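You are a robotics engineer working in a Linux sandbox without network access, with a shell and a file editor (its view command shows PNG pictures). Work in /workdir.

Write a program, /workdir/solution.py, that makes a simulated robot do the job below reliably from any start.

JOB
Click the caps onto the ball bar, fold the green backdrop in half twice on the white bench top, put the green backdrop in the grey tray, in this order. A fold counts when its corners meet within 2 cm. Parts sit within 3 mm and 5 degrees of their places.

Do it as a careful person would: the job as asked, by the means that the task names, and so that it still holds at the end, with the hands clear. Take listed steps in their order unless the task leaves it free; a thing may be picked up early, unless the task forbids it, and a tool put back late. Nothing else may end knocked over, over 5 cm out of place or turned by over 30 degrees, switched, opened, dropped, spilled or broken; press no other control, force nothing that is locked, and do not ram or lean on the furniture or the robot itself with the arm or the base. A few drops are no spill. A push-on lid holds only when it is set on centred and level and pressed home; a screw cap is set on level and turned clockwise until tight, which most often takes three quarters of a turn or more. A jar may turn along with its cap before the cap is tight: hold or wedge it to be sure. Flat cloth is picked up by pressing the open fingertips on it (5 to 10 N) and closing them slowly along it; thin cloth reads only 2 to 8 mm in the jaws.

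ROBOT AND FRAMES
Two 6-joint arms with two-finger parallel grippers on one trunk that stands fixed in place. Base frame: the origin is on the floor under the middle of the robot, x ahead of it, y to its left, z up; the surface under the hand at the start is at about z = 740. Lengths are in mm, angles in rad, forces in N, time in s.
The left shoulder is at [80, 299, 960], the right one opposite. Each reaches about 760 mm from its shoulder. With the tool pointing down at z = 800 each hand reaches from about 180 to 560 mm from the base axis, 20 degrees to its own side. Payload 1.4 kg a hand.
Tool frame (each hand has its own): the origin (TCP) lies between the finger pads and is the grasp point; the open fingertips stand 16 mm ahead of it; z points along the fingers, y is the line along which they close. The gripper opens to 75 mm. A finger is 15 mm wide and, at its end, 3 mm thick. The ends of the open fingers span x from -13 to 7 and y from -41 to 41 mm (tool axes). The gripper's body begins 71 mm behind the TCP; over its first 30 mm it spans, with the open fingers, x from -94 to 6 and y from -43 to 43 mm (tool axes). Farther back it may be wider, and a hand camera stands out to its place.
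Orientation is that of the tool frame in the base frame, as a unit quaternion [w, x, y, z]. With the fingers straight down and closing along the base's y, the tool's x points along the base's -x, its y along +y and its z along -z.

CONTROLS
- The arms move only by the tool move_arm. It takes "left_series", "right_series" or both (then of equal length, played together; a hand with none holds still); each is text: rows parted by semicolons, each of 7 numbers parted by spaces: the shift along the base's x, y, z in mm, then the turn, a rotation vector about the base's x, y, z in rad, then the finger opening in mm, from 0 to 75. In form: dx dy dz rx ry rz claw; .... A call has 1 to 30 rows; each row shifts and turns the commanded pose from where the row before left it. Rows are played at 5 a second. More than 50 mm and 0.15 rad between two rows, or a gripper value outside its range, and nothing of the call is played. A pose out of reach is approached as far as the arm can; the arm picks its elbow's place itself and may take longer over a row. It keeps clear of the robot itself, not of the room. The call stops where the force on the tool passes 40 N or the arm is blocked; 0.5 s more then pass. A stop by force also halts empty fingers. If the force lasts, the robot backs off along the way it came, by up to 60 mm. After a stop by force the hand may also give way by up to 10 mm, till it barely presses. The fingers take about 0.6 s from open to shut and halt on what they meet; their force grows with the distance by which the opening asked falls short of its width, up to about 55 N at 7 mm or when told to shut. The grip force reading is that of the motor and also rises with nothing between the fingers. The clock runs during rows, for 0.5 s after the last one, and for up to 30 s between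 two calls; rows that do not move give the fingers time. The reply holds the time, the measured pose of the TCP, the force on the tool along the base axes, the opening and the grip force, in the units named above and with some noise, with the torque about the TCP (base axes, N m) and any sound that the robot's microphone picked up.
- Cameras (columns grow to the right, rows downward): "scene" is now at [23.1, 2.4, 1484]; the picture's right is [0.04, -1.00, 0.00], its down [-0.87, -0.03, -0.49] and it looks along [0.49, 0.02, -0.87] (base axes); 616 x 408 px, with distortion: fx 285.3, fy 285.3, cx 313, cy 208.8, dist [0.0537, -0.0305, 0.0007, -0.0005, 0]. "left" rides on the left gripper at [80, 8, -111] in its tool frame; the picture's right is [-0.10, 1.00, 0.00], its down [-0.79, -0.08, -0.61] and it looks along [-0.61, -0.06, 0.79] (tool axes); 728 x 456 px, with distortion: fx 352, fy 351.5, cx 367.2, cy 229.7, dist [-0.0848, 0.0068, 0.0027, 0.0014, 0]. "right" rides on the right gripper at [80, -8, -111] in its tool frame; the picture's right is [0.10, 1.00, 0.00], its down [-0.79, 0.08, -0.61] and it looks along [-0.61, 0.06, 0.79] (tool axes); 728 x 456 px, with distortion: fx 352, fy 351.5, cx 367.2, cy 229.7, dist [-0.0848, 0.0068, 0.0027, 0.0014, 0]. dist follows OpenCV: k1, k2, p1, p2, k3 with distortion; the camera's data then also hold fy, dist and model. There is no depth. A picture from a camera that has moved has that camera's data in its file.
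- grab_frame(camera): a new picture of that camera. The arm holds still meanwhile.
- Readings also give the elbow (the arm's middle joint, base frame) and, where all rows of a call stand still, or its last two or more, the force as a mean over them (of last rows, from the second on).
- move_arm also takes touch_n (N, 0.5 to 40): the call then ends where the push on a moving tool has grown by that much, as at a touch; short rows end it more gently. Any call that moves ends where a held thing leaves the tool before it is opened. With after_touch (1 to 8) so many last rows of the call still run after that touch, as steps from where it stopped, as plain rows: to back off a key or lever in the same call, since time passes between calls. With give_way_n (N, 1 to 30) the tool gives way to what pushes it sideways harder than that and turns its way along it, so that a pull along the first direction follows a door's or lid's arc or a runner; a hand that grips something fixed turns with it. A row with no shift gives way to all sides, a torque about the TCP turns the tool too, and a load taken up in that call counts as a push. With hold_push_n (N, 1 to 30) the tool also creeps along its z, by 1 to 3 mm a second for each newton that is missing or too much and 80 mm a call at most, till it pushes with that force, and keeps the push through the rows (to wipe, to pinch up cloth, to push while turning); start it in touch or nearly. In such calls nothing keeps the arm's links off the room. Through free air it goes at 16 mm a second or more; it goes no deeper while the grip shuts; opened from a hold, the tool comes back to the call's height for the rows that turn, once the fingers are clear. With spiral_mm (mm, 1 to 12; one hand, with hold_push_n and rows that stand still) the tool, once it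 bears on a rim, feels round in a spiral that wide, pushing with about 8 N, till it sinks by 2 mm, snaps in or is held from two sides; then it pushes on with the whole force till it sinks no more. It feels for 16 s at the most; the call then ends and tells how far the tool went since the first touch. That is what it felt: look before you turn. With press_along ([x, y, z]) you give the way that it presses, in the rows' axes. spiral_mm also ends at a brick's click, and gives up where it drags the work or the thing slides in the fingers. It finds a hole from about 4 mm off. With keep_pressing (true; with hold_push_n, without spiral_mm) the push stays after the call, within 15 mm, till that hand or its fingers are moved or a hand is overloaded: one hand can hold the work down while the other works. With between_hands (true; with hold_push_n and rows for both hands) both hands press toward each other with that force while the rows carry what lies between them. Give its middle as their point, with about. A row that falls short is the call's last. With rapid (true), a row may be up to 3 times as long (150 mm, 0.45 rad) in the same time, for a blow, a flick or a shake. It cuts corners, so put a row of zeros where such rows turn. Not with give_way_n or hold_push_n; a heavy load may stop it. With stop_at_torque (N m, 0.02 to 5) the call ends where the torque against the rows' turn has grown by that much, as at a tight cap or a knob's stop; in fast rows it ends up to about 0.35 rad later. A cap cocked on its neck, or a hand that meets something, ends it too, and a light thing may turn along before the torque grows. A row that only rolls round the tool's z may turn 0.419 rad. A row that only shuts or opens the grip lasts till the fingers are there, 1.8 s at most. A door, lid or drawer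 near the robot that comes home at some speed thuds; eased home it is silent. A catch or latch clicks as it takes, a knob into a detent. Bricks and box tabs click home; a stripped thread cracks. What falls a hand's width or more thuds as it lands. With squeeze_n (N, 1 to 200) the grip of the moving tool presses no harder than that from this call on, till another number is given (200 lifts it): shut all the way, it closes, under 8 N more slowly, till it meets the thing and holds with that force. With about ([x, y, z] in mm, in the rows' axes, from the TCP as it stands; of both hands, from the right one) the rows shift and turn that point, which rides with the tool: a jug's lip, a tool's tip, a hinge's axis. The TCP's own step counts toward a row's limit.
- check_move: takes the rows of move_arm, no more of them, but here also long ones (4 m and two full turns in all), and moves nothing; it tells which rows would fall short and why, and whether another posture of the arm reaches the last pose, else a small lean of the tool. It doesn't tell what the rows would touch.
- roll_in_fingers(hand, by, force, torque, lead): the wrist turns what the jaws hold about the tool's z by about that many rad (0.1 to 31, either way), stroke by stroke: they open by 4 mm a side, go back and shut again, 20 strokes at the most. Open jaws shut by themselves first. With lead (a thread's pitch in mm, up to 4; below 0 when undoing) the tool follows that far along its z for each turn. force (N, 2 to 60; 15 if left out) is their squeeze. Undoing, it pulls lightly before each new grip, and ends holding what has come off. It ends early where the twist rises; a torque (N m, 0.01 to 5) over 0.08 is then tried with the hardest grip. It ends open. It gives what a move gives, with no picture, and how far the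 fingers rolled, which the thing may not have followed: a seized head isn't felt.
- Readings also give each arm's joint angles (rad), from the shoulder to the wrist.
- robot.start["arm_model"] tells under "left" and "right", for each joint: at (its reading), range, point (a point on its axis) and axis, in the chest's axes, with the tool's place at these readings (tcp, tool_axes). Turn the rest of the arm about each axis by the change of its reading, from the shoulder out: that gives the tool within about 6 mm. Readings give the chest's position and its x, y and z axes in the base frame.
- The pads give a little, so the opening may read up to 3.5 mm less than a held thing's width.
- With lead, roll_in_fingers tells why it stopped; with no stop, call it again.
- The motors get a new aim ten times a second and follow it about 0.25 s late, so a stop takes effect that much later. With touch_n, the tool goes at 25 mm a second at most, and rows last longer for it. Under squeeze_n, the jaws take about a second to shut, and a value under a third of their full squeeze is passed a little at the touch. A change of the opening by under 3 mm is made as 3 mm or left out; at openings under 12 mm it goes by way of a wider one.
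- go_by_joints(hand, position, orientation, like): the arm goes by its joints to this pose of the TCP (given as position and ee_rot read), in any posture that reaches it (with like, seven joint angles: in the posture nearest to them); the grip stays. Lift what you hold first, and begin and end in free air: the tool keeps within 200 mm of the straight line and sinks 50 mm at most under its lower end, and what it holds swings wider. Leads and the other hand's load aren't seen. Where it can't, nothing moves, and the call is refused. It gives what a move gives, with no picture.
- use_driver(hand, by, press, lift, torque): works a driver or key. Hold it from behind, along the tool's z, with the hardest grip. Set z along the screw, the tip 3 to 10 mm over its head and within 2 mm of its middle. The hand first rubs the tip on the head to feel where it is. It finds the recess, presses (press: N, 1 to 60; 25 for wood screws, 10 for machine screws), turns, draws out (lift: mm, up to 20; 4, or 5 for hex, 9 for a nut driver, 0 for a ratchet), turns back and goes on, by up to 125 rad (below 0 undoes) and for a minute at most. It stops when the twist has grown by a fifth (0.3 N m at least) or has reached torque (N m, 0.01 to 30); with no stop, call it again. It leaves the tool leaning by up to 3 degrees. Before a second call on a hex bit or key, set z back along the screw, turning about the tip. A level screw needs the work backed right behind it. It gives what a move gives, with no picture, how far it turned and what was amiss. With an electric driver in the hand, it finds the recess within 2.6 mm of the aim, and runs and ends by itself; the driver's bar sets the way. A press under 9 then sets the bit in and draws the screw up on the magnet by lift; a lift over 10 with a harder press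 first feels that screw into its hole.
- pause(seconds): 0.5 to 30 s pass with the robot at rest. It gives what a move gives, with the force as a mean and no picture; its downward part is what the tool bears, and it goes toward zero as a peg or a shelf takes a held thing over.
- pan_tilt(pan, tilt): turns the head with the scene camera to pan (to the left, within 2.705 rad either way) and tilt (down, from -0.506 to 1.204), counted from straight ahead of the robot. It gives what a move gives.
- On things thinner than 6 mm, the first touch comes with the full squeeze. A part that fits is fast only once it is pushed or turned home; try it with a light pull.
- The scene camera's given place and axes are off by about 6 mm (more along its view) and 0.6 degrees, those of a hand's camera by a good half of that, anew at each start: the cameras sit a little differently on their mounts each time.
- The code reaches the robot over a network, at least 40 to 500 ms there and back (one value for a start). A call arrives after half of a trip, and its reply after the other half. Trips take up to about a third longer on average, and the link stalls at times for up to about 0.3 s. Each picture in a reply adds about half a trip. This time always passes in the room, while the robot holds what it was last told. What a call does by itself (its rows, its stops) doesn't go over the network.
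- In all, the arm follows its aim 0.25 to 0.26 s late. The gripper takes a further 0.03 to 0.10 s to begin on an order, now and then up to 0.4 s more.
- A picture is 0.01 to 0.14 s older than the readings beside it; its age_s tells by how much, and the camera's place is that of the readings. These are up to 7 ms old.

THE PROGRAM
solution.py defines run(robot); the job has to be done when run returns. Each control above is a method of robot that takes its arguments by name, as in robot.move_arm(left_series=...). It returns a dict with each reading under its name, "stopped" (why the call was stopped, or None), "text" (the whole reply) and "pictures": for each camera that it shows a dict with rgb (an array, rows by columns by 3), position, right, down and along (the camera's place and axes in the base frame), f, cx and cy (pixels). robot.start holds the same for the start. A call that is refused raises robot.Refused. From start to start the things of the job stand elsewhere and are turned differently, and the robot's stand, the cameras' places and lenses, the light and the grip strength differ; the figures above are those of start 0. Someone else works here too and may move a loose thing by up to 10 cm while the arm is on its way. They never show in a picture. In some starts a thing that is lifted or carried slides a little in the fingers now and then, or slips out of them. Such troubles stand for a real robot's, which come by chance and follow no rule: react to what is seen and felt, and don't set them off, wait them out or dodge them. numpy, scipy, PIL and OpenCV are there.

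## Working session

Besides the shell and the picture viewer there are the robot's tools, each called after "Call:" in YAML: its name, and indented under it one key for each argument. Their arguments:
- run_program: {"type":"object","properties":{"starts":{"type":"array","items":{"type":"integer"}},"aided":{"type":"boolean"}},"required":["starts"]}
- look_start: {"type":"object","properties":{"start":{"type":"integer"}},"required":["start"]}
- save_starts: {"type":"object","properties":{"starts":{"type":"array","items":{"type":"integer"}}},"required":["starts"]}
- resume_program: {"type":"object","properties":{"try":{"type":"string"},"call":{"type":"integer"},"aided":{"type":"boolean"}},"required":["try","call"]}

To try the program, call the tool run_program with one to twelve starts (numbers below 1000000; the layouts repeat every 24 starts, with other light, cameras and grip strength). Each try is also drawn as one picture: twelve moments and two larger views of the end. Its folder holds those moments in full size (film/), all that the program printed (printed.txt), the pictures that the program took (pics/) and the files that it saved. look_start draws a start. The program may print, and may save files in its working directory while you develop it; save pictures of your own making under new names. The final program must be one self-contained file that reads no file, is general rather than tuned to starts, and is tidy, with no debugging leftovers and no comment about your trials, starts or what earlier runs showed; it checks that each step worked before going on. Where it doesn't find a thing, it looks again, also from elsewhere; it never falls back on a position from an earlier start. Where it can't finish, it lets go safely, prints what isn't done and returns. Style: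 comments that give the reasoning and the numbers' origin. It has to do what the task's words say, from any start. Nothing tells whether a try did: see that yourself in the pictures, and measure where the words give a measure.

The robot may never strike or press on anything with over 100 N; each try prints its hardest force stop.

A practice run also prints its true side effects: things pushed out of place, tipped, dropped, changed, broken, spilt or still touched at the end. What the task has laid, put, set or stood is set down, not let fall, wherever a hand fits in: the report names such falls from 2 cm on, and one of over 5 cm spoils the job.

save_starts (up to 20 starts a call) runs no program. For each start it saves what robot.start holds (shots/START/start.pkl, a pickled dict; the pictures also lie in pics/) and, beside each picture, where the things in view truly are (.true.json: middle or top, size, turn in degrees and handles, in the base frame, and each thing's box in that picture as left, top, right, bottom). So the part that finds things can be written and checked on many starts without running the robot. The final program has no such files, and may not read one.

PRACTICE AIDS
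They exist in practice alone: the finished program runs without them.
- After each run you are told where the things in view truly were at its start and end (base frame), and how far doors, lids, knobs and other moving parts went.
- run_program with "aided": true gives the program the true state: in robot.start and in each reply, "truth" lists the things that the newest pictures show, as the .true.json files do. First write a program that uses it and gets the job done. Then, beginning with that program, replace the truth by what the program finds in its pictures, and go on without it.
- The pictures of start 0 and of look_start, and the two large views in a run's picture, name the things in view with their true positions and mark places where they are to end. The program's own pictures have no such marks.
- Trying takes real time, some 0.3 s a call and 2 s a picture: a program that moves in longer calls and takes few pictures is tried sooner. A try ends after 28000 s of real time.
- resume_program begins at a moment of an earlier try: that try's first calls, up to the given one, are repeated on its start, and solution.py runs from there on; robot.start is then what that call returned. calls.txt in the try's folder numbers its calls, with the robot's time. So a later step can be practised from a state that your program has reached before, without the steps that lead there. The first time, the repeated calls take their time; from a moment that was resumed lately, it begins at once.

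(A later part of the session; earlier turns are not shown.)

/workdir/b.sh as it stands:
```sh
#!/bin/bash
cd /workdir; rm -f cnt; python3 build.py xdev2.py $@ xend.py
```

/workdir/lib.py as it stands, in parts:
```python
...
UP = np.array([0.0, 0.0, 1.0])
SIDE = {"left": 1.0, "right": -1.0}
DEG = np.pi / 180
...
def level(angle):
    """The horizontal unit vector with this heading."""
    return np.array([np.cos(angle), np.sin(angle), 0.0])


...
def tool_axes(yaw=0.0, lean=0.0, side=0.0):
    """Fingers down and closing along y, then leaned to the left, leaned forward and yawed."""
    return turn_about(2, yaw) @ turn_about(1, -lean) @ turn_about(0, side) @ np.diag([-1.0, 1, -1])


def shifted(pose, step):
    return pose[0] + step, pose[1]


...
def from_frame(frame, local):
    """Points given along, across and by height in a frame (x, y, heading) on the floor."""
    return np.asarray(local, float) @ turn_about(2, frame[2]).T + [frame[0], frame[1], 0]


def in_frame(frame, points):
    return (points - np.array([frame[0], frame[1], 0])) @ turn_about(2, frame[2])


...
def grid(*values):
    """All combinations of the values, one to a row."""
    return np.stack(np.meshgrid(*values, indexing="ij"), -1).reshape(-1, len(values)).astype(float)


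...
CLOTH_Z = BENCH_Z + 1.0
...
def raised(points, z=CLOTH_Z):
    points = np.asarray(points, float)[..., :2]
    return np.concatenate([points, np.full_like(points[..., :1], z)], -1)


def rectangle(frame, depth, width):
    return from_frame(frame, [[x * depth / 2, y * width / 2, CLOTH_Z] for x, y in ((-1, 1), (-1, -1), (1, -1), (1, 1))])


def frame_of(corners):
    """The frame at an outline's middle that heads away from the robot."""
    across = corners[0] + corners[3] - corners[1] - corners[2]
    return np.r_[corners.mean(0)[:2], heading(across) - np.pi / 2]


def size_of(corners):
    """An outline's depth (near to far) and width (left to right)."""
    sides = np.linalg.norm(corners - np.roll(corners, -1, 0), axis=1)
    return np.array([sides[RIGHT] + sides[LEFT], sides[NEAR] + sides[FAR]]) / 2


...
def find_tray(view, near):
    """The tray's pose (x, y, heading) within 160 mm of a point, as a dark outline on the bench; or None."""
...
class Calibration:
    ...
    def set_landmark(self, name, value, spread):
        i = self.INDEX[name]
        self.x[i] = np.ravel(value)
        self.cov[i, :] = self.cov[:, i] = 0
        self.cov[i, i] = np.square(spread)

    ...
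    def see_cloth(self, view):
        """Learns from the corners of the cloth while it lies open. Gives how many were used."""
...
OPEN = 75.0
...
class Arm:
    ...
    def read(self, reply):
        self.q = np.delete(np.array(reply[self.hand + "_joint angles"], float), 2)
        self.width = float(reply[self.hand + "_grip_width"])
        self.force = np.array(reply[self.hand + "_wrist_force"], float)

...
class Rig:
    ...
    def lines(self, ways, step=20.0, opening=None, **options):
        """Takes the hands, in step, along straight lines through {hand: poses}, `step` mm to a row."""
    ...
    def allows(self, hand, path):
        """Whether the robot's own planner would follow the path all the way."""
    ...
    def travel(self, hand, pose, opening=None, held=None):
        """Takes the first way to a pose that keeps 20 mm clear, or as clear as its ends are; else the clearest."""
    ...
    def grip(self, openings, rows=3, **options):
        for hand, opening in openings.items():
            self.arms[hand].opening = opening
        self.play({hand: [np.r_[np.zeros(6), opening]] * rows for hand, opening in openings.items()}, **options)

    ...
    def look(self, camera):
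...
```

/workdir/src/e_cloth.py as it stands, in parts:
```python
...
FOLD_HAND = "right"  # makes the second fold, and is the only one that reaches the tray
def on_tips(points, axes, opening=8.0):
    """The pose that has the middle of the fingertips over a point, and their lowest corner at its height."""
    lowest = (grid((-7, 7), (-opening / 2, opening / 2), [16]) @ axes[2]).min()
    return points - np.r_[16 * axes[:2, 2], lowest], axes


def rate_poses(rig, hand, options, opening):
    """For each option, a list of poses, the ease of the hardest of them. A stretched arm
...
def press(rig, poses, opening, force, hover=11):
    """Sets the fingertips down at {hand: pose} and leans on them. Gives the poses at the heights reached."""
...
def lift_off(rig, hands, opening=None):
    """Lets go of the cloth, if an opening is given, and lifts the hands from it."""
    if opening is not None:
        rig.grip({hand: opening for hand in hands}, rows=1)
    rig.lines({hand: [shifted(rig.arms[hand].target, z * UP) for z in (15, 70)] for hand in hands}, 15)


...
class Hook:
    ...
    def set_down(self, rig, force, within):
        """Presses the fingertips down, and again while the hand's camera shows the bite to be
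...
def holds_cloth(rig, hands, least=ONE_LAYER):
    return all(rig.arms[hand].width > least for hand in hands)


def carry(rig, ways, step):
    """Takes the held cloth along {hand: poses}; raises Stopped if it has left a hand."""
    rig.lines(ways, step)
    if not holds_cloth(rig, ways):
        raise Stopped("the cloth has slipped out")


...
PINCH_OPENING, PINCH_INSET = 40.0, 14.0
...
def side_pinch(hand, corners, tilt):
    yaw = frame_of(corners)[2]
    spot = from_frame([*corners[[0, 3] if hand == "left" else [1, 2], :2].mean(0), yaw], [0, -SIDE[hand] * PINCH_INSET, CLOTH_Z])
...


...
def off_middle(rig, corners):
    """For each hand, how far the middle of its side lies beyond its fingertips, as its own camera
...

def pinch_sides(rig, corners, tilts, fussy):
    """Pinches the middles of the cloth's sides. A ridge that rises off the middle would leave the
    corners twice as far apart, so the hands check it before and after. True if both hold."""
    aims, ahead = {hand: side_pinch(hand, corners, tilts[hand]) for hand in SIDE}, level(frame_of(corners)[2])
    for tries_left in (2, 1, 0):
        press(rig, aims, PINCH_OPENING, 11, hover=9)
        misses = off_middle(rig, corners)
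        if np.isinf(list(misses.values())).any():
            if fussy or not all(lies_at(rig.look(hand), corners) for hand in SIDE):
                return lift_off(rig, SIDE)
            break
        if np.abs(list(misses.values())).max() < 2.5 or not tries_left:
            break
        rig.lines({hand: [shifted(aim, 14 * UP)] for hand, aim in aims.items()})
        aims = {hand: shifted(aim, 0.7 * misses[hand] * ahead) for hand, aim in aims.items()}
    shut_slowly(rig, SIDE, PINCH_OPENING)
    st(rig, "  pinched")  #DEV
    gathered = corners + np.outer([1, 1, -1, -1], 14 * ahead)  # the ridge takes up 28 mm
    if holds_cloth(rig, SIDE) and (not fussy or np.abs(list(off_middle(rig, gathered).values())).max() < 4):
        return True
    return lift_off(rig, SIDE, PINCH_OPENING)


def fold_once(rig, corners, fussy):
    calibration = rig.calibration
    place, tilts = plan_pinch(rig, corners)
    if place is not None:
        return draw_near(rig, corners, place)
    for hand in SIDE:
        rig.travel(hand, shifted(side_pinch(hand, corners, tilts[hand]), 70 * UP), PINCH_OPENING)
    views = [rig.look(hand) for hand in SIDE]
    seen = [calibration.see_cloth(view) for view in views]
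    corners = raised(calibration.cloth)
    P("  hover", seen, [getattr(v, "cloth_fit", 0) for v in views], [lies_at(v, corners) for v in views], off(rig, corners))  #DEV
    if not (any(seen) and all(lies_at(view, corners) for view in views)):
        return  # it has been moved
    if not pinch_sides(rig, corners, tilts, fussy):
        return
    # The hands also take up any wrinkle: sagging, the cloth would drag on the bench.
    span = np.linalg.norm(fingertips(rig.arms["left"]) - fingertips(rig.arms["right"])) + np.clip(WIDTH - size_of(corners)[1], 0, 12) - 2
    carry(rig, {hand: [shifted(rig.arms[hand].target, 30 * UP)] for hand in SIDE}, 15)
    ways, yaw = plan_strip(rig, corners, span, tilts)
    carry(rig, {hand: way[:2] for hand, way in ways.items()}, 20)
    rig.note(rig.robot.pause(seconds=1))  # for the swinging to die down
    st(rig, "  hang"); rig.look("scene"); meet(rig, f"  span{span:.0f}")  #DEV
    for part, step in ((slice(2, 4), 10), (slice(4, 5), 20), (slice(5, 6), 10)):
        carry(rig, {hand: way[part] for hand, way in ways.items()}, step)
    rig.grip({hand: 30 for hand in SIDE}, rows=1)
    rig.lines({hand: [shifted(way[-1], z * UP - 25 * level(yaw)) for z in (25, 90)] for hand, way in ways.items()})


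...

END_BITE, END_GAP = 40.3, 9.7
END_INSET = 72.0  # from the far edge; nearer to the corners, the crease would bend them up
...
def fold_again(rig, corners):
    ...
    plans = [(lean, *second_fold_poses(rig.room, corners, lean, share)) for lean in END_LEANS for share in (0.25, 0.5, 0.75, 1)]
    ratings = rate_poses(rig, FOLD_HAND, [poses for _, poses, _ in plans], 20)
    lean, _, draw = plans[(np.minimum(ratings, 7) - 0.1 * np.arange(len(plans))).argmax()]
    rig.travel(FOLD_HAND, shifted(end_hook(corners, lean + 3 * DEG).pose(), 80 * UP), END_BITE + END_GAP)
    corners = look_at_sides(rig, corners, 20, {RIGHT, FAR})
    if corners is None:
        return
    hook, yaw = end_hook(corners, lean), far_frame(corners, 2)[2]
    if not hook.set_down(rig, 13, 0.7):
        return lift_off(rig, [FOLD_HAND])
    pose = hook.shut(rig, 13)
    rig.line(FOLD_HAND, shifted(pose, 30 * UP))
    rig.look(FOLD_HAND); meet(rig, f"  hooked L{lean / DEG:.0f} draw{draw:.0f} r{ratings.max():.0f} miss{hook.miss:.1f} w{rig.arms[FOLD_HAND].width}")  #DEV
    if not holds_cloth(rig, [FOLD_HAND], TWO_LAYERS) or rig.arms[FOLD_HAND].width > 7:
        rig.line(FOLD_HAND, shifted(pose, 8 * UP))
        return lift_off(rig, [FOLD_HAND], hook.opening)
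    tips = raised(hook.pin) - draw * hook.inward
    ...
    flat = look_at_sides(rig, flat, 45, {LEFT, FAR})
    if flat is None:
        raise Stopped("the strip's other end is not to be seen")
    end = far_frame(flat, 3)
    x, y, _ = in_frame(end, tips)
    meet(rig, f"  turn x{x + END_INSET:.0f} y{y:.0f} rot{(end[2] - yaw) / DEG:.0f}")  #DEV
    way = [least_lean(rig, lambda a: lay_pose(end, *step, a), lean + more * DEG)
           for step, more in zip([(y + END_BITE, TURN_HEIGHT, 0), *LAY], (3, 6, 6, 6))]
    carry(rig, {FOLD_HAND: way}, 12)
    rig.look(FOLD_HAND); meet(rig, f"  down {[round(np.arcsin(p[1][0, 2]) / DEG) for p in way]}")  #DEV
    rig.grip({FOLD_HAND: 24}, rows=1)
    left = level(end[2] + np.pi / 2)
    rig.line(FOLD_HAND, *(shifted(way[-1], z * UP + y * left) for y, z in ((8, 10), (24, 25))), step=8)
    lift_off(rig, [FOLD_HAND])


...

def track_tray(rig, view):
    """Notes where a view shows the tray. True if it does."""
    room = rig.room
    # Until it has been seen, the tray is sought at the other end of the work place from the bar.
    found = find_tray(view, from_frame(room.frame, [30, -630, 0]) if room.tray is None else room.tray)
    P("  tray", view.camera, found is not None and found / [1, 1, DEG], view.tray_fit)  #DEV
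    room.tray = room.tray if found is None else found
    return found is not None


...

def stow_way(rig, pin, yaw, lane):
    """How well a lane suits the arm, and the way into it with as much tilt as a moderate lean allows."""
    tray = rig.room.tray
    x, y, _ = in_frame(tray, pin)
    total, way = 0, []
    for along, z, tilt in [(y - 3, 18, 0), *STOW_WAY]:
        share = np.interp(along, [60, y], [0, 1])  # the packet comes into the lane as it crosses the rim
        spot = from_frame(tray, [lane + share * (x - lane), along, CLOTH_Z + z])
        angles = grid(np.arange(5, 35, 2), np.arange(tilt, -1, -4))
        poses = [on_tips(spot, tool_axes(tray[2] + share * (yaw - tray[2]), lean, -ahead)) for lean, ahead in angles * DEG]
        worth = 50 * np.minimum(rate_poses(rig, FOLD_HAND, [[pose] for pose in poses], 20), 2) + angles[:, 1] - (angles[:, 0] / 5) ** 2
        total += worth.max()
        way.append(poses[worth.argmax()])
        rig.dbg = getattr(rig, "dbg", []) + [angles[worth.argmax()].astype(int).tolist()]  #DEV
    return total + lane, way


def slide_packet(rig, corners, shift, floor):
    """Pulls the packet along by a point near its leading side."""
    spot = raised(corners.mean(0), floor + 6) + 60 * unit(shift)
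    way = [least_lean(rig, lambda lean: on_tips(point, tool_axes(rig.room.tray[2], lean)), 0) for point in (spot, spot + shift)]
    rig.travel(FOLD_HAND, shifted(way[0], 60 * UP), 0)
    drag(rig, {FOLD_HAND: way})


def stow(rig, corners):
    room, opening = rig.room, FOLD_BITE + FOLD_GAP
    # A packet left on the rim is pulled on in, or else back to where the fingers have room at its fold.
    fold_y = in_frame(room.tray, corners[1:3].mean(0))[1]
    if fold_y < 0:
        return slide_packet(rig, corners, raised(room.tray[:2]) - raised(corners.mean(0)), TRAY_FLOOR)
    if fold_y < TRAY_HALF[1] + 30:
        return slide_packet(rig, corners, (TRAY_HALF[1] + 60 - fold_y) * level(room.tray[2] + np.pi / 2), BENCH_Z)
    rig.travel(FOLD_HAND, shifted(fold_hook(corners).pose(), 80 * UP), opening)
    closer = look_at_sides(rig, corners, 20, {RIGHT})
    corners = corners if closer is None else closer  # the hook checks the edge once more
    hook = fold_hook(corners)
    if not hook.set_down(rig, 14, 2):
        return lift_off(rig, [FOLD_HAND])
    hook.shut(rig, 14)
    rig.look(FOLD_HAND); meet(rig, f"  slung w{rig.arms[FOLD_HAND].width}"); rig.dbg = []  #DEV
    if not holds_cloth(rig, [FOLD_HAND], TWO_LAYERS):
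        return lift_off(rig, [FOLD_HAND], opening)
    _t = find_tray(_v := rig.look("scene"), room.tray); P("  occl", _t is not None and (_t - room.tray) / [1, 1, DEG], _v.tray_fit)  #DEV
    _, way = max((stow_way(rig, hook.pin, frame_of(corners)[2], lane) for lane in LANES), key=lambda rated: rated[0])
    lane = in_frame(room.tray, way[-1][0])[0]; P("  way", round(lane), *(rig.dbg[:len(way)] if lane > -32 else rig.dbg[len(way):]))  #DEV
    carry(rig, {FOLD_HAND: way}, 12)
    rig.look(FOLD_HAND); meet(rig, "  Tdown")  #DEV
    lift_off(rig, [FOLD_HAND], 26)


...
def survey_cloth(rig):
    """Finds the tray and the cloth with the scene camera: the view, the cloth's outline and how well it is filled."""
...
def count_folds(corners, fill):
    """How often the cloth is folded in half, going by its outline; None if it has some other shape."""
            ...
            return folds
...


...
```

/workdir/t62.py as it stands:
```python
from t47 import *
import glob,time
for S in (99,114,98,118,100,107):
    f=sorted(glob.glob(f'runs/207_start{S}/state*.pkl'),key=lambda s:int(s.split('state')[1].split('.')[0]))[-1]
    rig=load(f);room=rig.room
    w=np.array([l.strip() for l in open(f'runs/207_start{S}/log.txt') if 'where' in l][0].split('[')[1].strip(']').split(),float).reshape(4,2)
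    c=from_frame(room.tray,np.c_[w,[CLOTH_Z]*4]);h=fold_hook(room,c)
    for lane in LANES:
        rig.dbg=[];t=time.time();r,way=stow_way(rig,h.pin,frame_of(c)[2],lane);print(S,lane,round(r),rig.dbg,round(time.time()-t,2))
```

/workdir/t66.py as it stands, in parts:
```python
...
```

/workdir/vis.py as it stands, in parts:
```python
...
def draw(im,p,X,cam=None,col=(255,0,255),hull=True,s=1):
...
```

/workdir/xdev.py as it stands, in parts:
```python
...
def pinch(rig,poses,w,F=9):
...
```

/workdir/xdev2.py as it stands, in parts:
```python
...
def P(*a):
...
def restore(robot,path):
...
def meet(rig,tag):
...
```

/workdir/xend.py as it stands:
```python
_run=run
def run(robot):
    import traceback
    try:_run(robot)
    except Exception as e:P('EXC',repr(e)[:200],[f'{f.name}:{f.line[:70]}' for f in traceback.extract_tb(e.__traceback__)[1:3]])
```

```bash
cd /workdir; python3 sum.py 209; python3 t66.py | grep 209_; grep -h occl runs/209_start*/log.txt | cut -c7-60 | tr '\n' ';'; echo; for s in runs/209_start*/; do echo $s $(grep "  where" $s/log.txt | tail -n +2); done; grep -v "^  tray\|^  sides\|hover\|press" runs/209_start144/log.txt | head -52 | cut -c1-150
```

```text
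144: [-25, -50, -40, 15, 25, 25, 25 | F1x10[-25,13,2][2,16,2] L0 b40.0x1 w2.9 | 0,17,2 2,12,0 -25,14,1=28/22 | b54.6 w3.6 | -2,3,3 1,-2,1 -26,-4,2=27/29
146: [(180, 45, 0), (140, 60, 16),  | F1x2[0,-3,2][1,2,1] L4 b40.4x2 w4.2 | 2,0,7 2,3,4 0,-2,2=7/16 | b53.6 w8.3 | 5,-3,19 3,0,5 1,-3,5=19/34 | 6,-9,7 2,-1,4 1,-4,2=12/24
149: [-25, -50, -40, 15, 25, 25, 25 | F1x2[1,-2,2][1,1,1] L0 b40.5x1 w5.1 | -5,-7,8 -8,5,7 1,-3,2=13/22 | b53.4 w7.5 | -3,-6,8 -5,3,7 1,-3,2=10/31
150: [-25, -50, -40, 15, 25, 25, 25 | F1x2[0,-3,2][2,2,1] L0 b40.8x1 w4.2 | 13,-4,12 10,3,8 0,-4,2=18/21 | b53.9 w8.7 | 13,0,9 9,6,8 0,-3,3=15/27
152: [(180, 45, 0), (140, 60, 16),  | F1x2[1,-2,2][1,2,1] L0 b40.7x1 w4.3 | 4,-4,9 6,0,5 0,-3,2=10/16 | b54.9 w8.4 | 6,-9,7 5,0,4 0,-3,2=12/32
153:  | F1x2[0,-2,2][0,2,1] L0 b41.2x4 w3.4 | -11,1,8 -11,12,8 0,-4,2=20/33 | b53.9 w7.9 | -11,5,7 -11,12,6 0,-6,2=21/40
159: [(180, 45, 0), (150, 55, 0), ( | F1x2[-1,-1,2][1,3,2] L0 b40.2x5 w4.1 | -2,-9,9 -1,-2,5 -1,-2,2=12/16 | b53.7 w8.6 | -2,-19,9 -2,-8,5 -1,-2,2=21/45 | -1,-19,9 -2,-9,5 -1,-2,3=21/21 | b54.2 w7.0 | -6,-22,8 -5,-12,5 -1,-4,3=24/30
161: [-25, -50, -40, 15, 25, 25, 25 | F1x2[0,-2,2][2,3,1] L4 b41.1x4 w6.6 | -3,0,8 -4,2,4 0,-3,2=8/16 | b54.2 w8.6 | -1,-5,8 -4,3,4 -1,-2,2=9/28
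168:  | F1x2[0,-2,2][1,3,1] L0 b40.7x1 w6.3 | 2,1,8 2,6,6 0,-2,2=9/20 | b54.1 w8.8 | 2,-1,8 1,4,5 -1,-3,2=8/28
173:  | F1x4[1,-3,2][2,1,1] L0 b39.6x1 w4.3 | 3,-8,9 3,-5,5 1,-4,3=12/17 | b55.0 w3.6 | 3,-12,8 2,-3,5 0,-4,3=14/36
174:  | F1x2[-1,-2,2][1,2,1] L0 b39.6x2 w6.2 | 8,1,8 8,3,6 -1,-2,2=11/18 | b54.8 w8.4 | 10,-5,8 8,1,5 0,-3,2=13/27
185:  | F1x2[-2,-2,2][1,2,1] L4 b40.6x4 w3.1 | -1,1,8 3,17,6 -2,-2,2=20/33 | b53.5 w9.9 | 0,-6,7 -2,14,6 -1,-3,2=20/33
-102 200 -4 55 [-13, -2, -2] [-6, -6, 0, 1] w8.6 209_start159
-90 208 -7 55 [-1, 3, -2] [-2, -3, -1, 3] w8.3 209_start146
-52 252 -11 55 [-4, 0, -3] [-4, 1, 0, 1] w8.4 209_start152
-40 200 -4 55 [0, 11, -3] [5, 1, -4, -1] w7.9 209_start153
8 196 -13 55 [0, 17, -2] [-6, -3, -1, 2] w9.9 209_start185
54 186 -3 55 [-1, 2, -3] [-4, 1, 1, 3] w8.6 209_start161
54 218 -13 55 [-8, -3, -3] [-4, 0, -1, -1] w3.6 209_start173
58 216 -2 55 [1, 6, -2] [-2, -2, -1, 1] w8.8 209_start168
58 234 -8 55 [-3, 3, -4] [3, 3, 1, 1] w8.7 209_start150
70 206 -8 55 [12, 11, 10] [-8, -13, -14, 2] w3.6 209_start144
70 237 -7 55 [1, 4, -2] [-5, -3, -1, 4] w8.4 209_start174
84 208 -7 55 [-8, 3, -3] [2, 0, 0, 2] w7.5 209_start149
 False (43, 106, 99); False (24, 82, 100); False (29, 94, 97); False (32, 96, 99); False (36, 88, 99); False (21, 82, 101); False (29, 80, 95); False (31, 86, 104); False (59, 93, 98); False (51, 112, 99); False (27, 109, 96); False (24, 81, 98); False (34, 85, 99);
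runs/209_start144/ where [ -72. 70. -34. -137. 113. -119. 93. 76.]
runs/209_start146/ where [-99. 157. -99. -24. 65. -21. 73. 157.] where [-95. 102. -80. -92. 79. -88. 65. 113.]
runs/209_start149/ where [ -50. 76. -60. -122. 94. -130. 103. 65.]
runs/209_start150/ where [ -74. 59. -37. -135. 118. -111. 92. 85.]
runs/209_start152/ where [-104. 60. -100. -132. 76. -138. 74. 60.]
runs/209_start153/ where [-106. 85. -87. -108. 56. -101. 57. 88.]
runs/209_start159/ where [-160. 277. -134. 101. 41. 124. 13. 299.] where [-160. 341. -135. 151. 24. 165. -7. 360.] where [-100. 95. -92. -102. 60. -98. 55. 96.]
runs/209_start161/ where [-61. 94. -48. -96. 107. -88. 95. 101.]
runs/209_start168/ where [ -54. 70. -41. -131. 116. -122. 106. 76.]
runs/209_start173/ where [ -67. 71. -42. -131. 107. -118. 92. 83.]
runs/209_start174/ where [ -54. 71. -38. -132. 118. -122. 112. 80.]
runs/209_start185/ where [-56. 93. -47. -89. 114. -94. 100. 115.]
VARIANT {'XS': [-25, -50, -40, 15, 25, 25, 25]}
survey 54.3 0 [435.2  42.3   2.9] [307.1 378.6] 0.96
  true0 [[278, 225], [296, -154], [604, -137], [582, 241]] top 752.0
  pinch plan [435.7  41.8   3. ] [435.7  41.8   3. ] [10.   5.8  1.6] [10.   5.8  1.6]
  middle left 0.7 298.4
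  middle right -0.6 306.2
  pinched t 145.4 l e[-0. -3. -1.] w2.2 r e[-2. -2. -1.] w2.2
  middle left 9.4 252.5
  middle right -1.6 278.1
survey 160.4 0 [440.   44.7   0.5] [295.7 383.4] 0.95
  true0 [[304, 237], [298, -148], [601, -138], [584, 239]] top 755.0
  pinch plan [441.1  45.5   0.6] [441.1  45.5   0.6] [10.   5.8  1.6] [10.   5.8  1.6]
  middle left 2.9 276.0
  middle right 0.2 300.6
  middle left -0.3 275.1
  middle right -0.7 300.9
  pinched t 199.9 l e[-1.  0. -2.] w2.2 r e[-4. -1. -1.] w5.8
  middle left inf 249.7
  middle right 0.5 275.3
survey 212.9 0 [440.2  43.3   0.9] [295.7 383.7] 0.96
  true0 [[300, 233], [302, -152], [602, -139], [586, 237]] top 754.0
  pinch plan [441.2  43.5   1.1] [441.2  43.5   1.1] [10.   5.8  1.6] [10.   5.8  1.6]
  middle left 0.2 280.2
  middle right 0.1 297.0
  pinched t 242.4 l e[-1. -0. -1.] w6.8 r e[-2.  0. -1.] w2.2
  middle left -7.2 266.9
  middle right -1.1 271.8
survey 255.4 0 [439.4  43.4   1. ] [296.2 384.9] 0.96
  true0 [[299, 233], [300, -152], [602, -140], [586, 239]] top 753.0
  pinch plan [440.4  43.7   1.1] [440.4  43.7   1.1] [10.   5.8  1.6] [10.   5.8  1.6]
  middle left 0.7 281.5
  middle right 0.4 298.7
  pinched t 281.2 l e[ 0.  3. -1.] w2.2 r e[-4. -0. -1.] w2.2
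  middle left -7.9 264.4
  middle right -1.5 258.0
survey 294.4 0 [439.9  42.7   1.4] [289.7 385.1] 0.96
  true0 [[300, 231], [309, -156], [599, -140], [584, 239]] top 754.0
  pinch plan [441.2  42.5   1.6] [441.2  42.5   1.6] [10.   5.8  1.6] [10.   5.8  1.6]
  middle left -1.5 278.4
  middle right 1.3 287.6
  pinched t 322.0 l e[ 0.  3. -1.] w2.5 r e[-5.  3. -2.] w7.2
  strip plan [366.   32.6   0. ] [10. 10. 10. 10.] 300 [35, 35]
  hang t 330.0 l e[-1.  1. -6.] w2.5 r e[-4.  1. -4.] w2.5
  span357 [[576, 214], [560, -172]] [15, 11, 31] [6, 16, -2] top 925.0
survey 349.1 1 [443.5  29.9  -3.4] [151. 393.] 0.91
  true0 [[537, 212], [511, -172]] [-25, 13, 2] [2, 16, 2] top 753.0
  bite 40.01287676187437 31
  hooked L0 draw37 r10 miss-0.3 w2.9 [[537, 208], [490, -168]] [-26, 13, 2] [23, 22, 24] top 791.0
  turn x-5 y-251 rot-1 [[539, 67], [471, -207]] [-25, 14, 2] [36, 27, 20] top 960.0
  down [3, 6, 7, 9] [540, 71, 741] [[-23, -53, 14], [-3, -11, 38], [-26, 14, 2]] MAX 68 top 780.0
survey 383.9 2 [451.8  -4.2  -2.1] [157. 196.] 0.9
  true3 [540, 71, 741] [[0, 17, 4], [1, 12, 0], [-26, 13, 1]] MAX 29 top 762.0
```

```bash
cd /workdir; grep -l asym runs/*/log.txt | tr '\n' ' ' | cut -c1-300; echo; for r in 197_start18 197_start19 197_start9 197_start2; do grep -A5 "^  pinched" runs/$r/log.txt | cut -c1-160; done; grep -h -A3 "^  span" runs/20[89]_start*/log.txt | grep "span" | cut -c1-90 | head -8
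```

```text
runs/197_start12/log.txt runs/197_start14/log.txt runs/197_start16/log.txt runs/197_start17/log.txt runs/197_start18/log.txt runs/197_start19/log.txt runs/197_start2/log.txt runs/197_start9/log.txt runs/198_start18/log.txt 

  pinched t 463.1 l e[-2.  1. -1.] w1.9 r e[-3.  1. -1.] w5.7
  asym [(np.float64(4.3), np.float64(2.4), np.float64(-0.6), [0, 2, 3]), (np.float64(4.4), np.float64(1.5), np.float64(-0.5), [0, 1, 2])]
  strip plan [342.   20.3   8. ] [ 9.2 10.   7.9 -5.7] 300
  hang t 470.6 l e[-1.  2. -2.] w1.9 r e[-4. -1. -7.] w1.9
  tray scene [ 554.3 -232.6   -5.3] (np.int64(71), np.int64(73), 89)
survey 487.8 1 [417.6  30.6   6.7] [155.4 377.9] 0.91
  pinched t 623.9 l e[-7.  1.  1.] w2.6 r e[-0. -0.  0.] w5.5
  asym [(np.float64(14.0), np.float64(7.0), np.float64(8.5), [0, 2, 3]), (np.float64(5.9), np.float64(5.3), np.float64(0.6), [0, 1, 2])]
  strip plan [342.   23.3   0. ] [10. 10. 10. 10.] 300
  hang t 631.6 l e[-3. -2. -3.] w2.4 r e[-3. -2. -4.] w1.9
  tray scene [ 500.2 -352.4   12.4] (np.int64(89), np.int64(93), 93)
survey 649.7 1 [427.3  22.   -0.1] [156.6 388.8] 0.9
  pinched t 474.6 l e[-3. -0.  0.] w1.9 r e[-2.  0. -1.] w2.2
  asym [(np.float64(6.6), np.float64(4.6), np.float64(-0.5), [0, 2, 3]), (np.float64(-4.8), np.float64(-6.7), np.float64(3.5), [0, 1])]
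  strip plan [366.   65.5   0. ] [10. 10. 10. 10.] 300
  hang t 483.1 l e[-6.  0. -7.] w1.9 r e[-2.  4. -3.] w2.2
  tray scene [ 510.3 -318.3    3.7] (np.int64(78), np.int64(89), 89)
survey 502.0 1 [442.9  63.4  -0.1] [146.2 384.4] 0.93
  pinched t 570.1 l e[-0.  3.  1.] w2.0 r e[-0. -1. -1.] w2.0
  asym [(np.float64(1.7), np.float64(1.9), np.float64(-0.7), [0, 2, 3]), (np.float64(4.1), np.float64(3.1), np.float64(-0.9), [0, 1, 2])]
  strip plan [366.   83.7   0. ] [ 6.5 10.   3.7  9.2] 300
  hang t 578.5 l e[-6.  1. -5.] w2.0 r e[-4.  0. -7.] w2.0
  tray scene [ 565.1 -267.     4.9] (np.int64(88), np.int64(97), 97)
survey 598.2 1 [445.8  85.4  -0.3] [152.2 381.4] 0.94
  span361 [[571, 138], [592, -249]] [40, -7, -5] [9, -1, 6] top 923.0
  span356 [[531, 206], [529, -181]] [17, -6, 7] [4, 1, 6] top 920.0
  span355 [[534, 324], [525, -61]] [13, -3, 6] [14, -1, 6] top 924.0
  span356 [[547, 222], [536, -163]] [11, -3, 6] [14, -1, 6] top 920.0
  span360 [[522, 230], [557, -155]] [21, -4, 6] [5, 1, 5] top 918.0
  span357 [[554, 219], [544, -167]] [14, -5, 7] [13, 1, 4] top 919.0
  span356 [[551, 224], [552, -162]] [16, -6, 7] [8, 0, 6] top 920.0
  span355 [[527, 212], [530, -175]] [16, -6, 6] [9, 0, 2] top 918.0
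```

```bash
cd /workdir; p=runs/209_start144/pics; ls $p | grep left.png | sed -n 10,20p | tr '\n' ' '; grep -n "grab_frame" runs/209_start144/calls.txt | awk -F'[: ]' '$3>130 && $3<165' | tr '\n' ';'
```

```text
043_left.png 048_left.png 052_left.png 090_left.png 096_left.png 103_left.png 118_left.png 128_left.png 139_left.png 145_left.png 160_left.png 72:72 134.4 s grab_frame;73:73 134.7 s grab_frame;78:78 140.9 s grab_frame;79:79 141.2 s grab_frame;84:84 145.6 s grab_frame;85:85 145.8 s grab_frame;92:92 160.5 s grab_frame;
```

```bash
cd /workdir; cat > t68.py <<'E'
import glob,re,sys,numpy as np
rows=[];names=[]
tri=lambda l:np.array(re.findall(r'\[(-?\d+), (-?\d+), (-?\d+)\]',l),int)
for f in sorted(glob.glob('runs/20[4-9]_start*/log.txt')+glob.glob('runs/21?_start*/log.txt')):
    L=open(f).read().split('\n');n=f.split('/')[1];run=int(n[:3])
    try:
        i=[k for k,l in enumerate(L) if l.startswith('  where')][0]
        h=[l for l in L[:i] if l.startswith('  hooked')][-1];w=float(re.search(r' w([\d.]+)',h)[1]);lean=int(re.search(r'L(\d+)',h)[1]);draw=int(re.search(r'draw(\d+)',h)[1])
        bite=float([l for l in L[:L.index(h)] if l.startswith('  bite')][-1].split()[1])
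        t=[l for l in L[:i] if l.startswith('  turn')][-1];tx,ty,rot=[int(x) for x in re.search(r'x(-?\d+) y(-?\d+) rot(-?\d+)',t).groups()]
        d=[l for l in L[:i] if l.startswith('  down')][-1];le=eval(d[7:d.index(']')+1])
        a=tri([l for l in L[:i] if l.startswith('  true3') and 'MAX' in l][-1]);b=tri([l for l in L[:i] if l.startswith('  true0')][-1])
        if abs(b[3,0])>6:continue
        M=int(re.search(r'MAX (\d+)',[l for l in L[:i] if l.startswith('  true0')][-1])[1])
        rows.append((run>=208,w,bite,lean,draw,tx,ty,rot,le[0],le[1],le[3],a[0,0],a[0,1],tri(h)[1,0],tri(t)[1,0],a[1,0],b[1,0],b[2,0],b[1,1],b[2,1],b[2,1]-b[1,1],M));names.append(n)
    except Exception as e:continue
A=np.array(rows,float);K='aim w bite lean draw tx ty rot l0 l1 l3 X Y hookdx turndx laidx c1x c2x c1y c2y lag MAX'.split();np.set_printoptions(precision=2,suppress=True,linewidth=200)
print(len(A));C=np.corrcoef(A.T)
for t in('c1x','c1y','c2y','lag','MAX'):
    j=K.index(t);print(t,'mean %.1f sd %.1f'%(A[:,j].mean(),A[:,j].std()),' '.join(f'{k}:{C[j,i]:.2f}' for i,k in enumerate(K[:16]) if abs(C[j,i])>.22))
for lo,hi in((38,39.9),(39.9,40.25),(40.25,40.55),(40.55,40.85),(40.85,43)):
    B=A[(A[:,2]>=lo)&(A[:,2]<hi)];print(lo,hi,len(B),'w',np.sort(B[:,1]),'\n   lag',np.sort(B[:,20]).astype(int),'c2y',np.sort(B[:,19]).astype(int),'c1y %.1f'%B[:,18].mean(),'MAX',np.sort(B[:,21]).astype(int)[-4:])
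for r,n in zip(A,names):
    if abs(r[16])>=7 or r[21]>=17:print(n,dict(zip(K[1:],r[1:].round(1).tolist())).values())
E
python3 t68.py | sed 's/dict_values//; s/\.0,/,/g'
```

```text
67
c1x mean 1.1 sd 4.0 draw:-0.22 laidx:0.94
c1y mean -3.4 sd 4.3 tx:-0.35 X:0.30
c2y mean 2.7 sd 5.1 w:-0.26 bite:0.37 tx:-0.39 ty:0.28 rot:0.32 hookdx:-0.44 turndx:-0.47
lag mean 6.1 sd 3.6 w:-0.46 bite:0.38 ty:0.65 rot:0.45 hookdx:-0.49 turndx:-0.53
MAX mean 11.7 sd 3.0 w:-0.36 bite:0.29 ty:0.35 rot:0.35 hookdx:-0.33 turndx:-0.38
38 39.9 9 w [4.  4.1 4.1 4.2 4.3 4.4 6.  6.2 6.5] 
   lag [2 3 3 4 6 6 6 7 8] c2y [-5 -2 -1 -1  2  2  3  5  6] c1y -4.0 MAX [11 12 12 13]
39.9 40.25 21 w [3.8 3.8 3.8 3.9 3.9 4.  4.1 4.2 4.2 4.5 4.9 5.1 5.4 5.5 5.8 5.9 6.  6.  6.2 6.2 6.2] 
   lag [0 1 1 1 2 2 2 3 3 4 4 4 4 6 6 7 7 8 8 9 9] c2y [-6 -3 -3 -3 -2 -2 -2 -2 -1  0  0  0  1  1  2  2  2  9  9 12 14] c1y -3.0 MAX [14 14 17 17]
40.25 40.55 13 w [3.1 3.8 3.8 4.1 4.1 4.2 4.2 4.3 4.5 5.1 5.8 6.  6.1] 
   lag [ 2  3  3  5  6  6  7  7  7  8  8 11 12] c2y [-4 -3 -2 -1  0  0  0  1  3  3  3  5  7] c1y -5.6 MAX [13 14 14 15]
40.55 40.85 16 w [3.1 3.4 3.6 3.8 3.9 4.  4.  4.  4.1 4.1 4.3 5.9 6.2 6.3 6.3 6.5] 
   lag [ 1  3  3  4  4  5  6  9  9 10 10 11 11 13 13 16] c2y [-3  0  0  0  0  2  3  6  6  8  8  8  8 12 12 17] c1y -2.6 MAX [15 16 17 20]
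40.85 43 8 w [3.  3.4 3.6 4.1 4.2 5.4 6.6 6.7] 
   lag [ 2  3  4  7  8 11 11 14] c2y [-5  2  3  6  6  9 11 12] c1y -2.0 MAX [14 17 18 20]
206_start84 ([4.5, 40.2, 0, 26, 4, -236, 2, 3, 6, 7, 508, 115, 10, 9, 9, 9, 10, -7, 0, 7, 13.0])
206_start86 ([3.8, 40.3, 4, 32, 1, -248, 1, 7, 10, 12, 528, 117, 13, 15, -9, -8, -5, -6, 1, 7, 14.0])
206_start94 ([5.4, 40.1, 0, 24, -3, -244, 2, 3, 6, 6, 508, 104, 10, 8, 1, 1, 0, 5, 14, 9, 17.0])
207_start118 ([4.1, 40.1, 0, 16, -3, -245, 2, 3, 6, 8, 508, 113, 6, 6, 8, 7, 6, 6, 12, 6, 17.0])
207_start98 ([3.6, 40.8, 4, 36, -8, -237, 1, 7, 10, 12, 503, 135, -5, -4, 1, -3, -7, -3, 8, 11, 17.0])
208_start123 ([3, 41.1, 8, 47, -9, -221, 2, 11, 14, 14, 492, 161, 2, 1, 3, 4, 5, -3, 11, 14, 17.0])
208_start126 ([3.6, 40.9, 0, 9, -19, -232, 3, 3, 6, 5, 498, 115, 2, -1, 7, 8, 4, -2, 6, 8, 14.0])
209_start150 ([4.2, 40.9, 0, 9, -2, -238, 2, 3, 6, 5, 491, 113, 10, 8, 11, 13, 10, -4, 3, 7, 18.0])
209_start153 ([3.4, 41.3, 0, 32, -4, -229, 3, 3, 6, 6, 515, 95, 6, 4, -11, -11, -11, 1, 12, 11, 20.0])
209_start174 ([6.2, 39.7, 0, 10, -4, -246, 2, 3, 6, 6, 498, 119, 7, 8, 8, 8, 8, 1, 3, 2, 11.0])
209_start185 ([3.1, 40.7, 4, 33, -17, -225, 5, 7, 10, 12, 527, 107, 2, 3, -2, -1, 3, 1, 17, 16, 20.0])
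```

```bash
cd /workdir; python3 - <<'E'
s=open('src/e_cloth.py').read()
def rep(a,b):
    global s
    assert s.count(a)==1,(s.count(a),a)
    s=s.replace(a,b)
def between(a,b,new):
    global s
    i=s.index(a);j=s.index(b,i);s=s[:i]+new+s[j:]
rep("END_BITE, END_GAP = 40.3, 9.7","END_BITE, END_GAP = 39.9, 10.1")
rep("hook.set_down(rig, 13, 0.7)","hook.set_down(rig, 13, 0.6)")
rep('''def pinch_sides(rig''','''def smooth_out(rig, poses):
    """Pulls flat what has buckled under {hand: pose}, by opening the pressed-down fingers."""
    rig.lines({hand: [shifted(pose, 40 * UP)] for hand, pose in poses.items()}, 15, 20)
    press(rig, poses, 20, 8, hover=20)
    for width in np.linspace(31, OPEN, 5):
        rig.grip({hand: width for hand in poses}, rows=1)
    lift_off(rig, poses)


def pinch_sides(rig''')
between('''    if holds_cloth(rig, SIDE) and (not fussy''','def fold_once','''    misses = off_middle(rig, gathered) if fussy else dict.fromkeys(SIDE, 0)
    if holds_cloth(rig, SIDE) and max(map(abs, misses.values())) < 4:
        return True
    lift_off(rig, SIDE, PINCH_OPENING)
    # A half that has become too short has buckled, about 25 mm from the pinch.
    buckles = {hand: shifted(aims[hand], -25 * np.sign(miss) * ahead) for hand, miss in misses.items() if 4 <= abs(miss) < np.inf}
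    if buckles:
        smooth_out(rig, buckles)


''')
between('LANES = ','\n\n\ndef track_tray','''# The packet comes over the rim on the tray's near side (x in the tray's frame), and goes on to the farthest
# of these lanes that the arm reaches well; on that slant, the rim drags least at the corners that have met.
ENTRY, LANES = -50.0, (25.0, 0.0, -20.0, -42.0)
# The fingertips' way from the rim on, as (share of the way to the lane, y, height, tilt ahead). The rim holds the
# lowest layer back by 10 to 15 mm; bent round fingers that point ahead, that layer is drawn on by about as much.
STOW_WAY = [(0, 140, 60, 16), (0.13, 85, 66, 55), (0.87, 0, 62, 55), (1, -40, 38, 55), (1, -54, 20, 55), (1, -46, 14, 5)]''')
between('def stow_way','def slide_packet','''def stow_way(rig, pin, yaw, lane):
    """How well a lane suits the arm, and the way into it with as much tilt as a moderate lean allows."""
    tray = rig.room.tray
    x, y, _ = in_frame(tray, pin)
    steps = [(x, y - 3, 18, 0), (ENTRY + (x - ENTRY) / 4, 180, 45, 0), *((ENTRY + share * (lane - ENTRY), *rest) for share, *rest in STOW_WAY)]
    total, way = lane, []
    for across, along, z, most in steps:
        spot, facing = from_frame(tray, [across, along, CLOTH_Z + z]), np.interp(along, [60, y], [tray[2], yaw])
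        angles = grid(np.arange(5, 35, 2), np.arange(most, -1, -4))  # lean and tilt, in degrees
        poses = [on_tips(spot, tool_axes(facing, lean, -tilt)) for lean, tilt in angles * DEG]
        worth = 50 * np.minimum(rate_poses(rig, FOLD_HAND, [[pose] for pose in poses], 20), 2) + angles[:, 1] - (angles[:, 0] / 5) ** 2
        total += worth.max()
        way.append(poses[worth.argmax()])
        rig.dbg = getattr(rig, "dbg", []) + [angles[worth.argmax()].astype(int).tolist()]  #DEV
    return total, way


''')
between('    _t = find_tray(_v','    _, way = max(','')
between('    lane = in_frame(room.tray, way[-1][0])','    carry(rig, {FOLD_HAND: way}, 12)\n    rig.look(FOLD_HAND); meet(rig, "  Tdown','''    k = np.abs(np.array(LANES) - in_frame(room.tray, way[-1][0])[0] - 2).argmin(); P("  way", LANES[k], *rig.dbg[k * len(way):][:len(way)])  #DEV
''')
open('src/e_cloth.py','w').write(s)
E
cat > x93.py <<'E'
def run(robot):
    S=int(__import__('os').getcwd().split('start')[-1].split('_')[0])
    rig=restore(robot,{144:'/workdir/runs/209_start144/state1.pkl',96:'/workdir/runs/207_start96/state1.pkl'}[S])
    c0=rectangle({144:[435.7,41.8,3*DEG],96:[436.6,43.4,3.3*DEG]}[S],306,378);aim=side_pinch('left',c0,0)
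    rig.travel('left',shifted(aim,70*UP),40);rig.look('left')
    smooth_out(rig,{'left':shifted(aim,-25*level(frame_of(c0)[2]))});rig.look('left');meet(rig,'ironed')
    for k in range(3):
        view,corners,fill=survey_cloth(rig);folds=count_folds(corners,fill);P('survey',rig.reply['time'],folds,size_of(corners));meet(rig,'  true0')
        if folds!=0:break
        rig.calibration.set_landmark("cloth", corners[:, :2], 6.0);rig.calibration.see_cloth(view)
        fold_once(rig,raised(rig.calibration.cloth),True)
E
./b.sh x93.py; sed -i 's/(99,114,98,118,100,107)/(99,114,98,118,100,107,97,96)/; s/    for lane in LANES:/    R=[]\n    for lane in LANES:/; s/;print(S,lane,round(r),rig.dbg,round(time.time()-t,2))/;R.append((round(r),lane,rig.dbg,rate_poses(rig,"right",[[blend(a,b,t)] for a,b in zip(way,way[1:]) for t in (0,.33,.67)],20).min().round()))\n    print(S,room.tray[0].round(),[r[0] for r in R],max(R)[1:])/; s/fold_hook(room,c)/fold_hook(c)/' t62.py; python3 t62.py; sed -n 90,94p runs/209_start144/calls.txt; sed -n 96,98p runs/207_start96/calls.txt
```

```text
99 531.0 [957, 959, 959, 954] (0.0, [[5, 0], [5, 0], [9, 16], [11, 31], [15, 43], [13, 47], [17, 55], [5, 5]], np.float64(2.0))
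114 551.0 [826, 839, 845, 847] (-42.0, [[13, 0], [13, 0], [17, 8], [17, 19], [19, 39], [15, 43], [13, 43], [5, 5]], np.float64(2.0))
98 565.0 [938, 954, 961, 959] (-20.0, [[5, 0], [5, 0], [9, 16], [17, 43], [19, 55], [15, 55], [13, 55], [5, 5]], np.float64(3.0))
118 598.0 [844, 865, 879, 888] (-42.0, [[5, 0], [7, 0], [17, 16], [17, 27], [23, 51], [17, 51], [19, 55], [7, 5]], np.float64(2.0))
100 529.0 [1007, 1011, 1002, 983] (0.0, [[5, 0], [5, 0], [5, 16], [13, 51], [13, 55], [11, 55], [9, 55], [5, 5]], np.float64(4.0))
107 522.0 [1052, 1033, 1013, 991] (25.0, [[5, 0], [5, 0], [5, 16], [5, 55], [9, 55], [7, 55], [7, 55], [9, 5]], np.float64(3.0))
97 462.0 [1058, 1033, 1013, 991] (25.0, [[5, 0], [5, 0], [5, 16], [5, 55], [5, 55], [5, 55], [5, 55], [5, 5]], np.float64(10.0))
96 407.0 [1058, 1033, 1013, 991] (25.0, [[5, 0], [5, 0], [5, 16], [5, 55], [5, 55], [5, 55], [5, 55], [5, 5]], np.float64(10.0))
90 155.0 s check_move
91 160.4 s move_arm
92 160.5 s grab_frame
93 161.1 s check_move
94 166.3 s move_arm
96 187.0 s move_arm
97 187.2 s grab_frame
98 187.9 s check_move
```

```bash
cd /workdir && ls && cat build.py && cat b.sh && cat x93.py
```

```text
__pycache__
b.sh
build.py
cams.pkl
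cl.sh
cm.py
cr.py
crop.py
dev.py
fing.pkl
fitcam.py
fiterr.py
fiterr0.py
fiterr2.py
fitfing.py
fitgeo.py
gc.py
k0.py
kin.py
l3.sh
lay.py
lg.sh
lib.py
mont.py
p2.sh
pc.sh
pics
pin.py
pk.sh
plan.py
rc.sh
rs.sh
runs
s2.sh
shots
show.sh
sn.sh
solution.py
src
src_bak_0330
src_bak_0545
src_bak_0710
src_bak_0845
src_bak_1215
src_bak_1500
start0
sum.py
sw.sh
t1.py
t10.py
t11.py
t12.py
t13.py
t14.py
t15.py
t16.py
t17.py
t18.py
t19.py
t2.py
t20.py
t21.py
t22.py
t23.py
t24.py
t25.py
t26.py
t27.py
t28.py
t29.py
t3.py
t30.py
t31.py
t32.py
t33.py
t34.py
t35.py
t36.py
t37.py
t38.py
t39.py
t4.py
t40.py
t41.py
t42.py
t43.py
t44.py
t45.py
t46.py
t47.py
t48.py
t49.py
t5.py
t50.py
t51.py
t52.py
t53.py
t54.py
t55.py
t6.py
t60.py
t61.py
t62.py
t63.py
t64.py
t65.py
t66.py
t67.py
t68.py
t7.py
t8.py
t9.py
tab.py
v
vis.py
x1.py
x10.py
x11.py
x12.py
x13.py
x14.py
x15.py
x16.py
x17.py
x18.py
x19.py
x2.py
x20.py
x21.py
x22.py
x23.py
x24.py
x25.py
x26.py
x27.py
x28.py
x29.py
x3.py
x30.py
x31.py
x32.py
x33.py
x34.py
x35.py
x36.py
x37.py
x38.py
x39.py
x4.py
x40.py
x41.py
x42.py
x43.py
x44.py
x45.py
x46.py
x47.py
x48.py
x49.py
x5.py
x50.py
x51.py
x52.py
x53.py
x54.py
x55.py
x56.py
x57.py
x58.py
x59.py
x6.py
x60.py
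x61.py
x62.py
x63.py
x64.py
x65.py
x66.py
x67.py
x7.py
x70.py
x71.py
x72.py
x73.py
x74.py
x75.py
x76.py
x77.py
x78.py
x79.py
x8.py
x80.py
x81.py
x82.py
x83.py
x84.py
x85.py
x86.py
x87.py
x88.py
x89.py
x9.py
x90.py
x91.py
x92.py
x93.py
xdev.py
xdev2.py
xend.py
xh.py
xv.py
import glob,sys,re
final='final' in sys.argv
s=''.join(open(f).read() for f in sorted(glob.glob('/workdir/src/[a-y]_*.py')))
if final:
    s=re.sub(r'(?ms)^[ ]*#DEV\{\n.*?#DEV\}\n','',s)
    s=''.join(l for l in s.splitlines(True) if '#DEV' not in l)
    open('/workdir/solution.py','w').write(s)
else:
    open('/workdir/lib.py','w').write(s)
    ex=[a for a in sys.argv[1:] if a.endswith('.py')]
    if ex or 'dev' in sys.argv: open('/workdir/solution.py','w').write(s+''.join('\n\n'+open(e).read() for e in ex))
#!/bin/bash
cd /workdir; rm -f cnt; python3 build.py xdev2.py $@ xend.py
def run(robot):
    S=int(__import__('os').getcwd().split('start')[-1].split('_')[0])
    rig=restore(robot,{144:'/workdir/runs/209_start144/state1.pkl',96:'/workdir/runs/207_start96/state1.pkl'}[S])
    c0=rectangle({144:[435.7,41.8,3*DEG],96:[436.6,43.4,3.3*DEG]}[S],306,378);aim=side_pinch('left',c0,0)
    rig.travel('left',shifted(aim,70*UP),40);rig.look('left')
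    smooth_out(rig,{'left':shifted(aim,-25*level(frame_of(c0)[2]))});rig.look('left');meet(rig,'ironed')
    for k in range(3):
        view,corners,fill=survey_cloth(rig);folds=count_folds(corners,fill);P('survey',rig.reply['time'],folds,size_of(corners));meet(rig,'  true0')
        if folds!=0:break
        rig.calibration.set_landmark("cloth", corners[:, :2], 6.0);rig.calibration.see_cloth(view)
        fold_once(rig,raised(rig.calibration.cloth),True)
```

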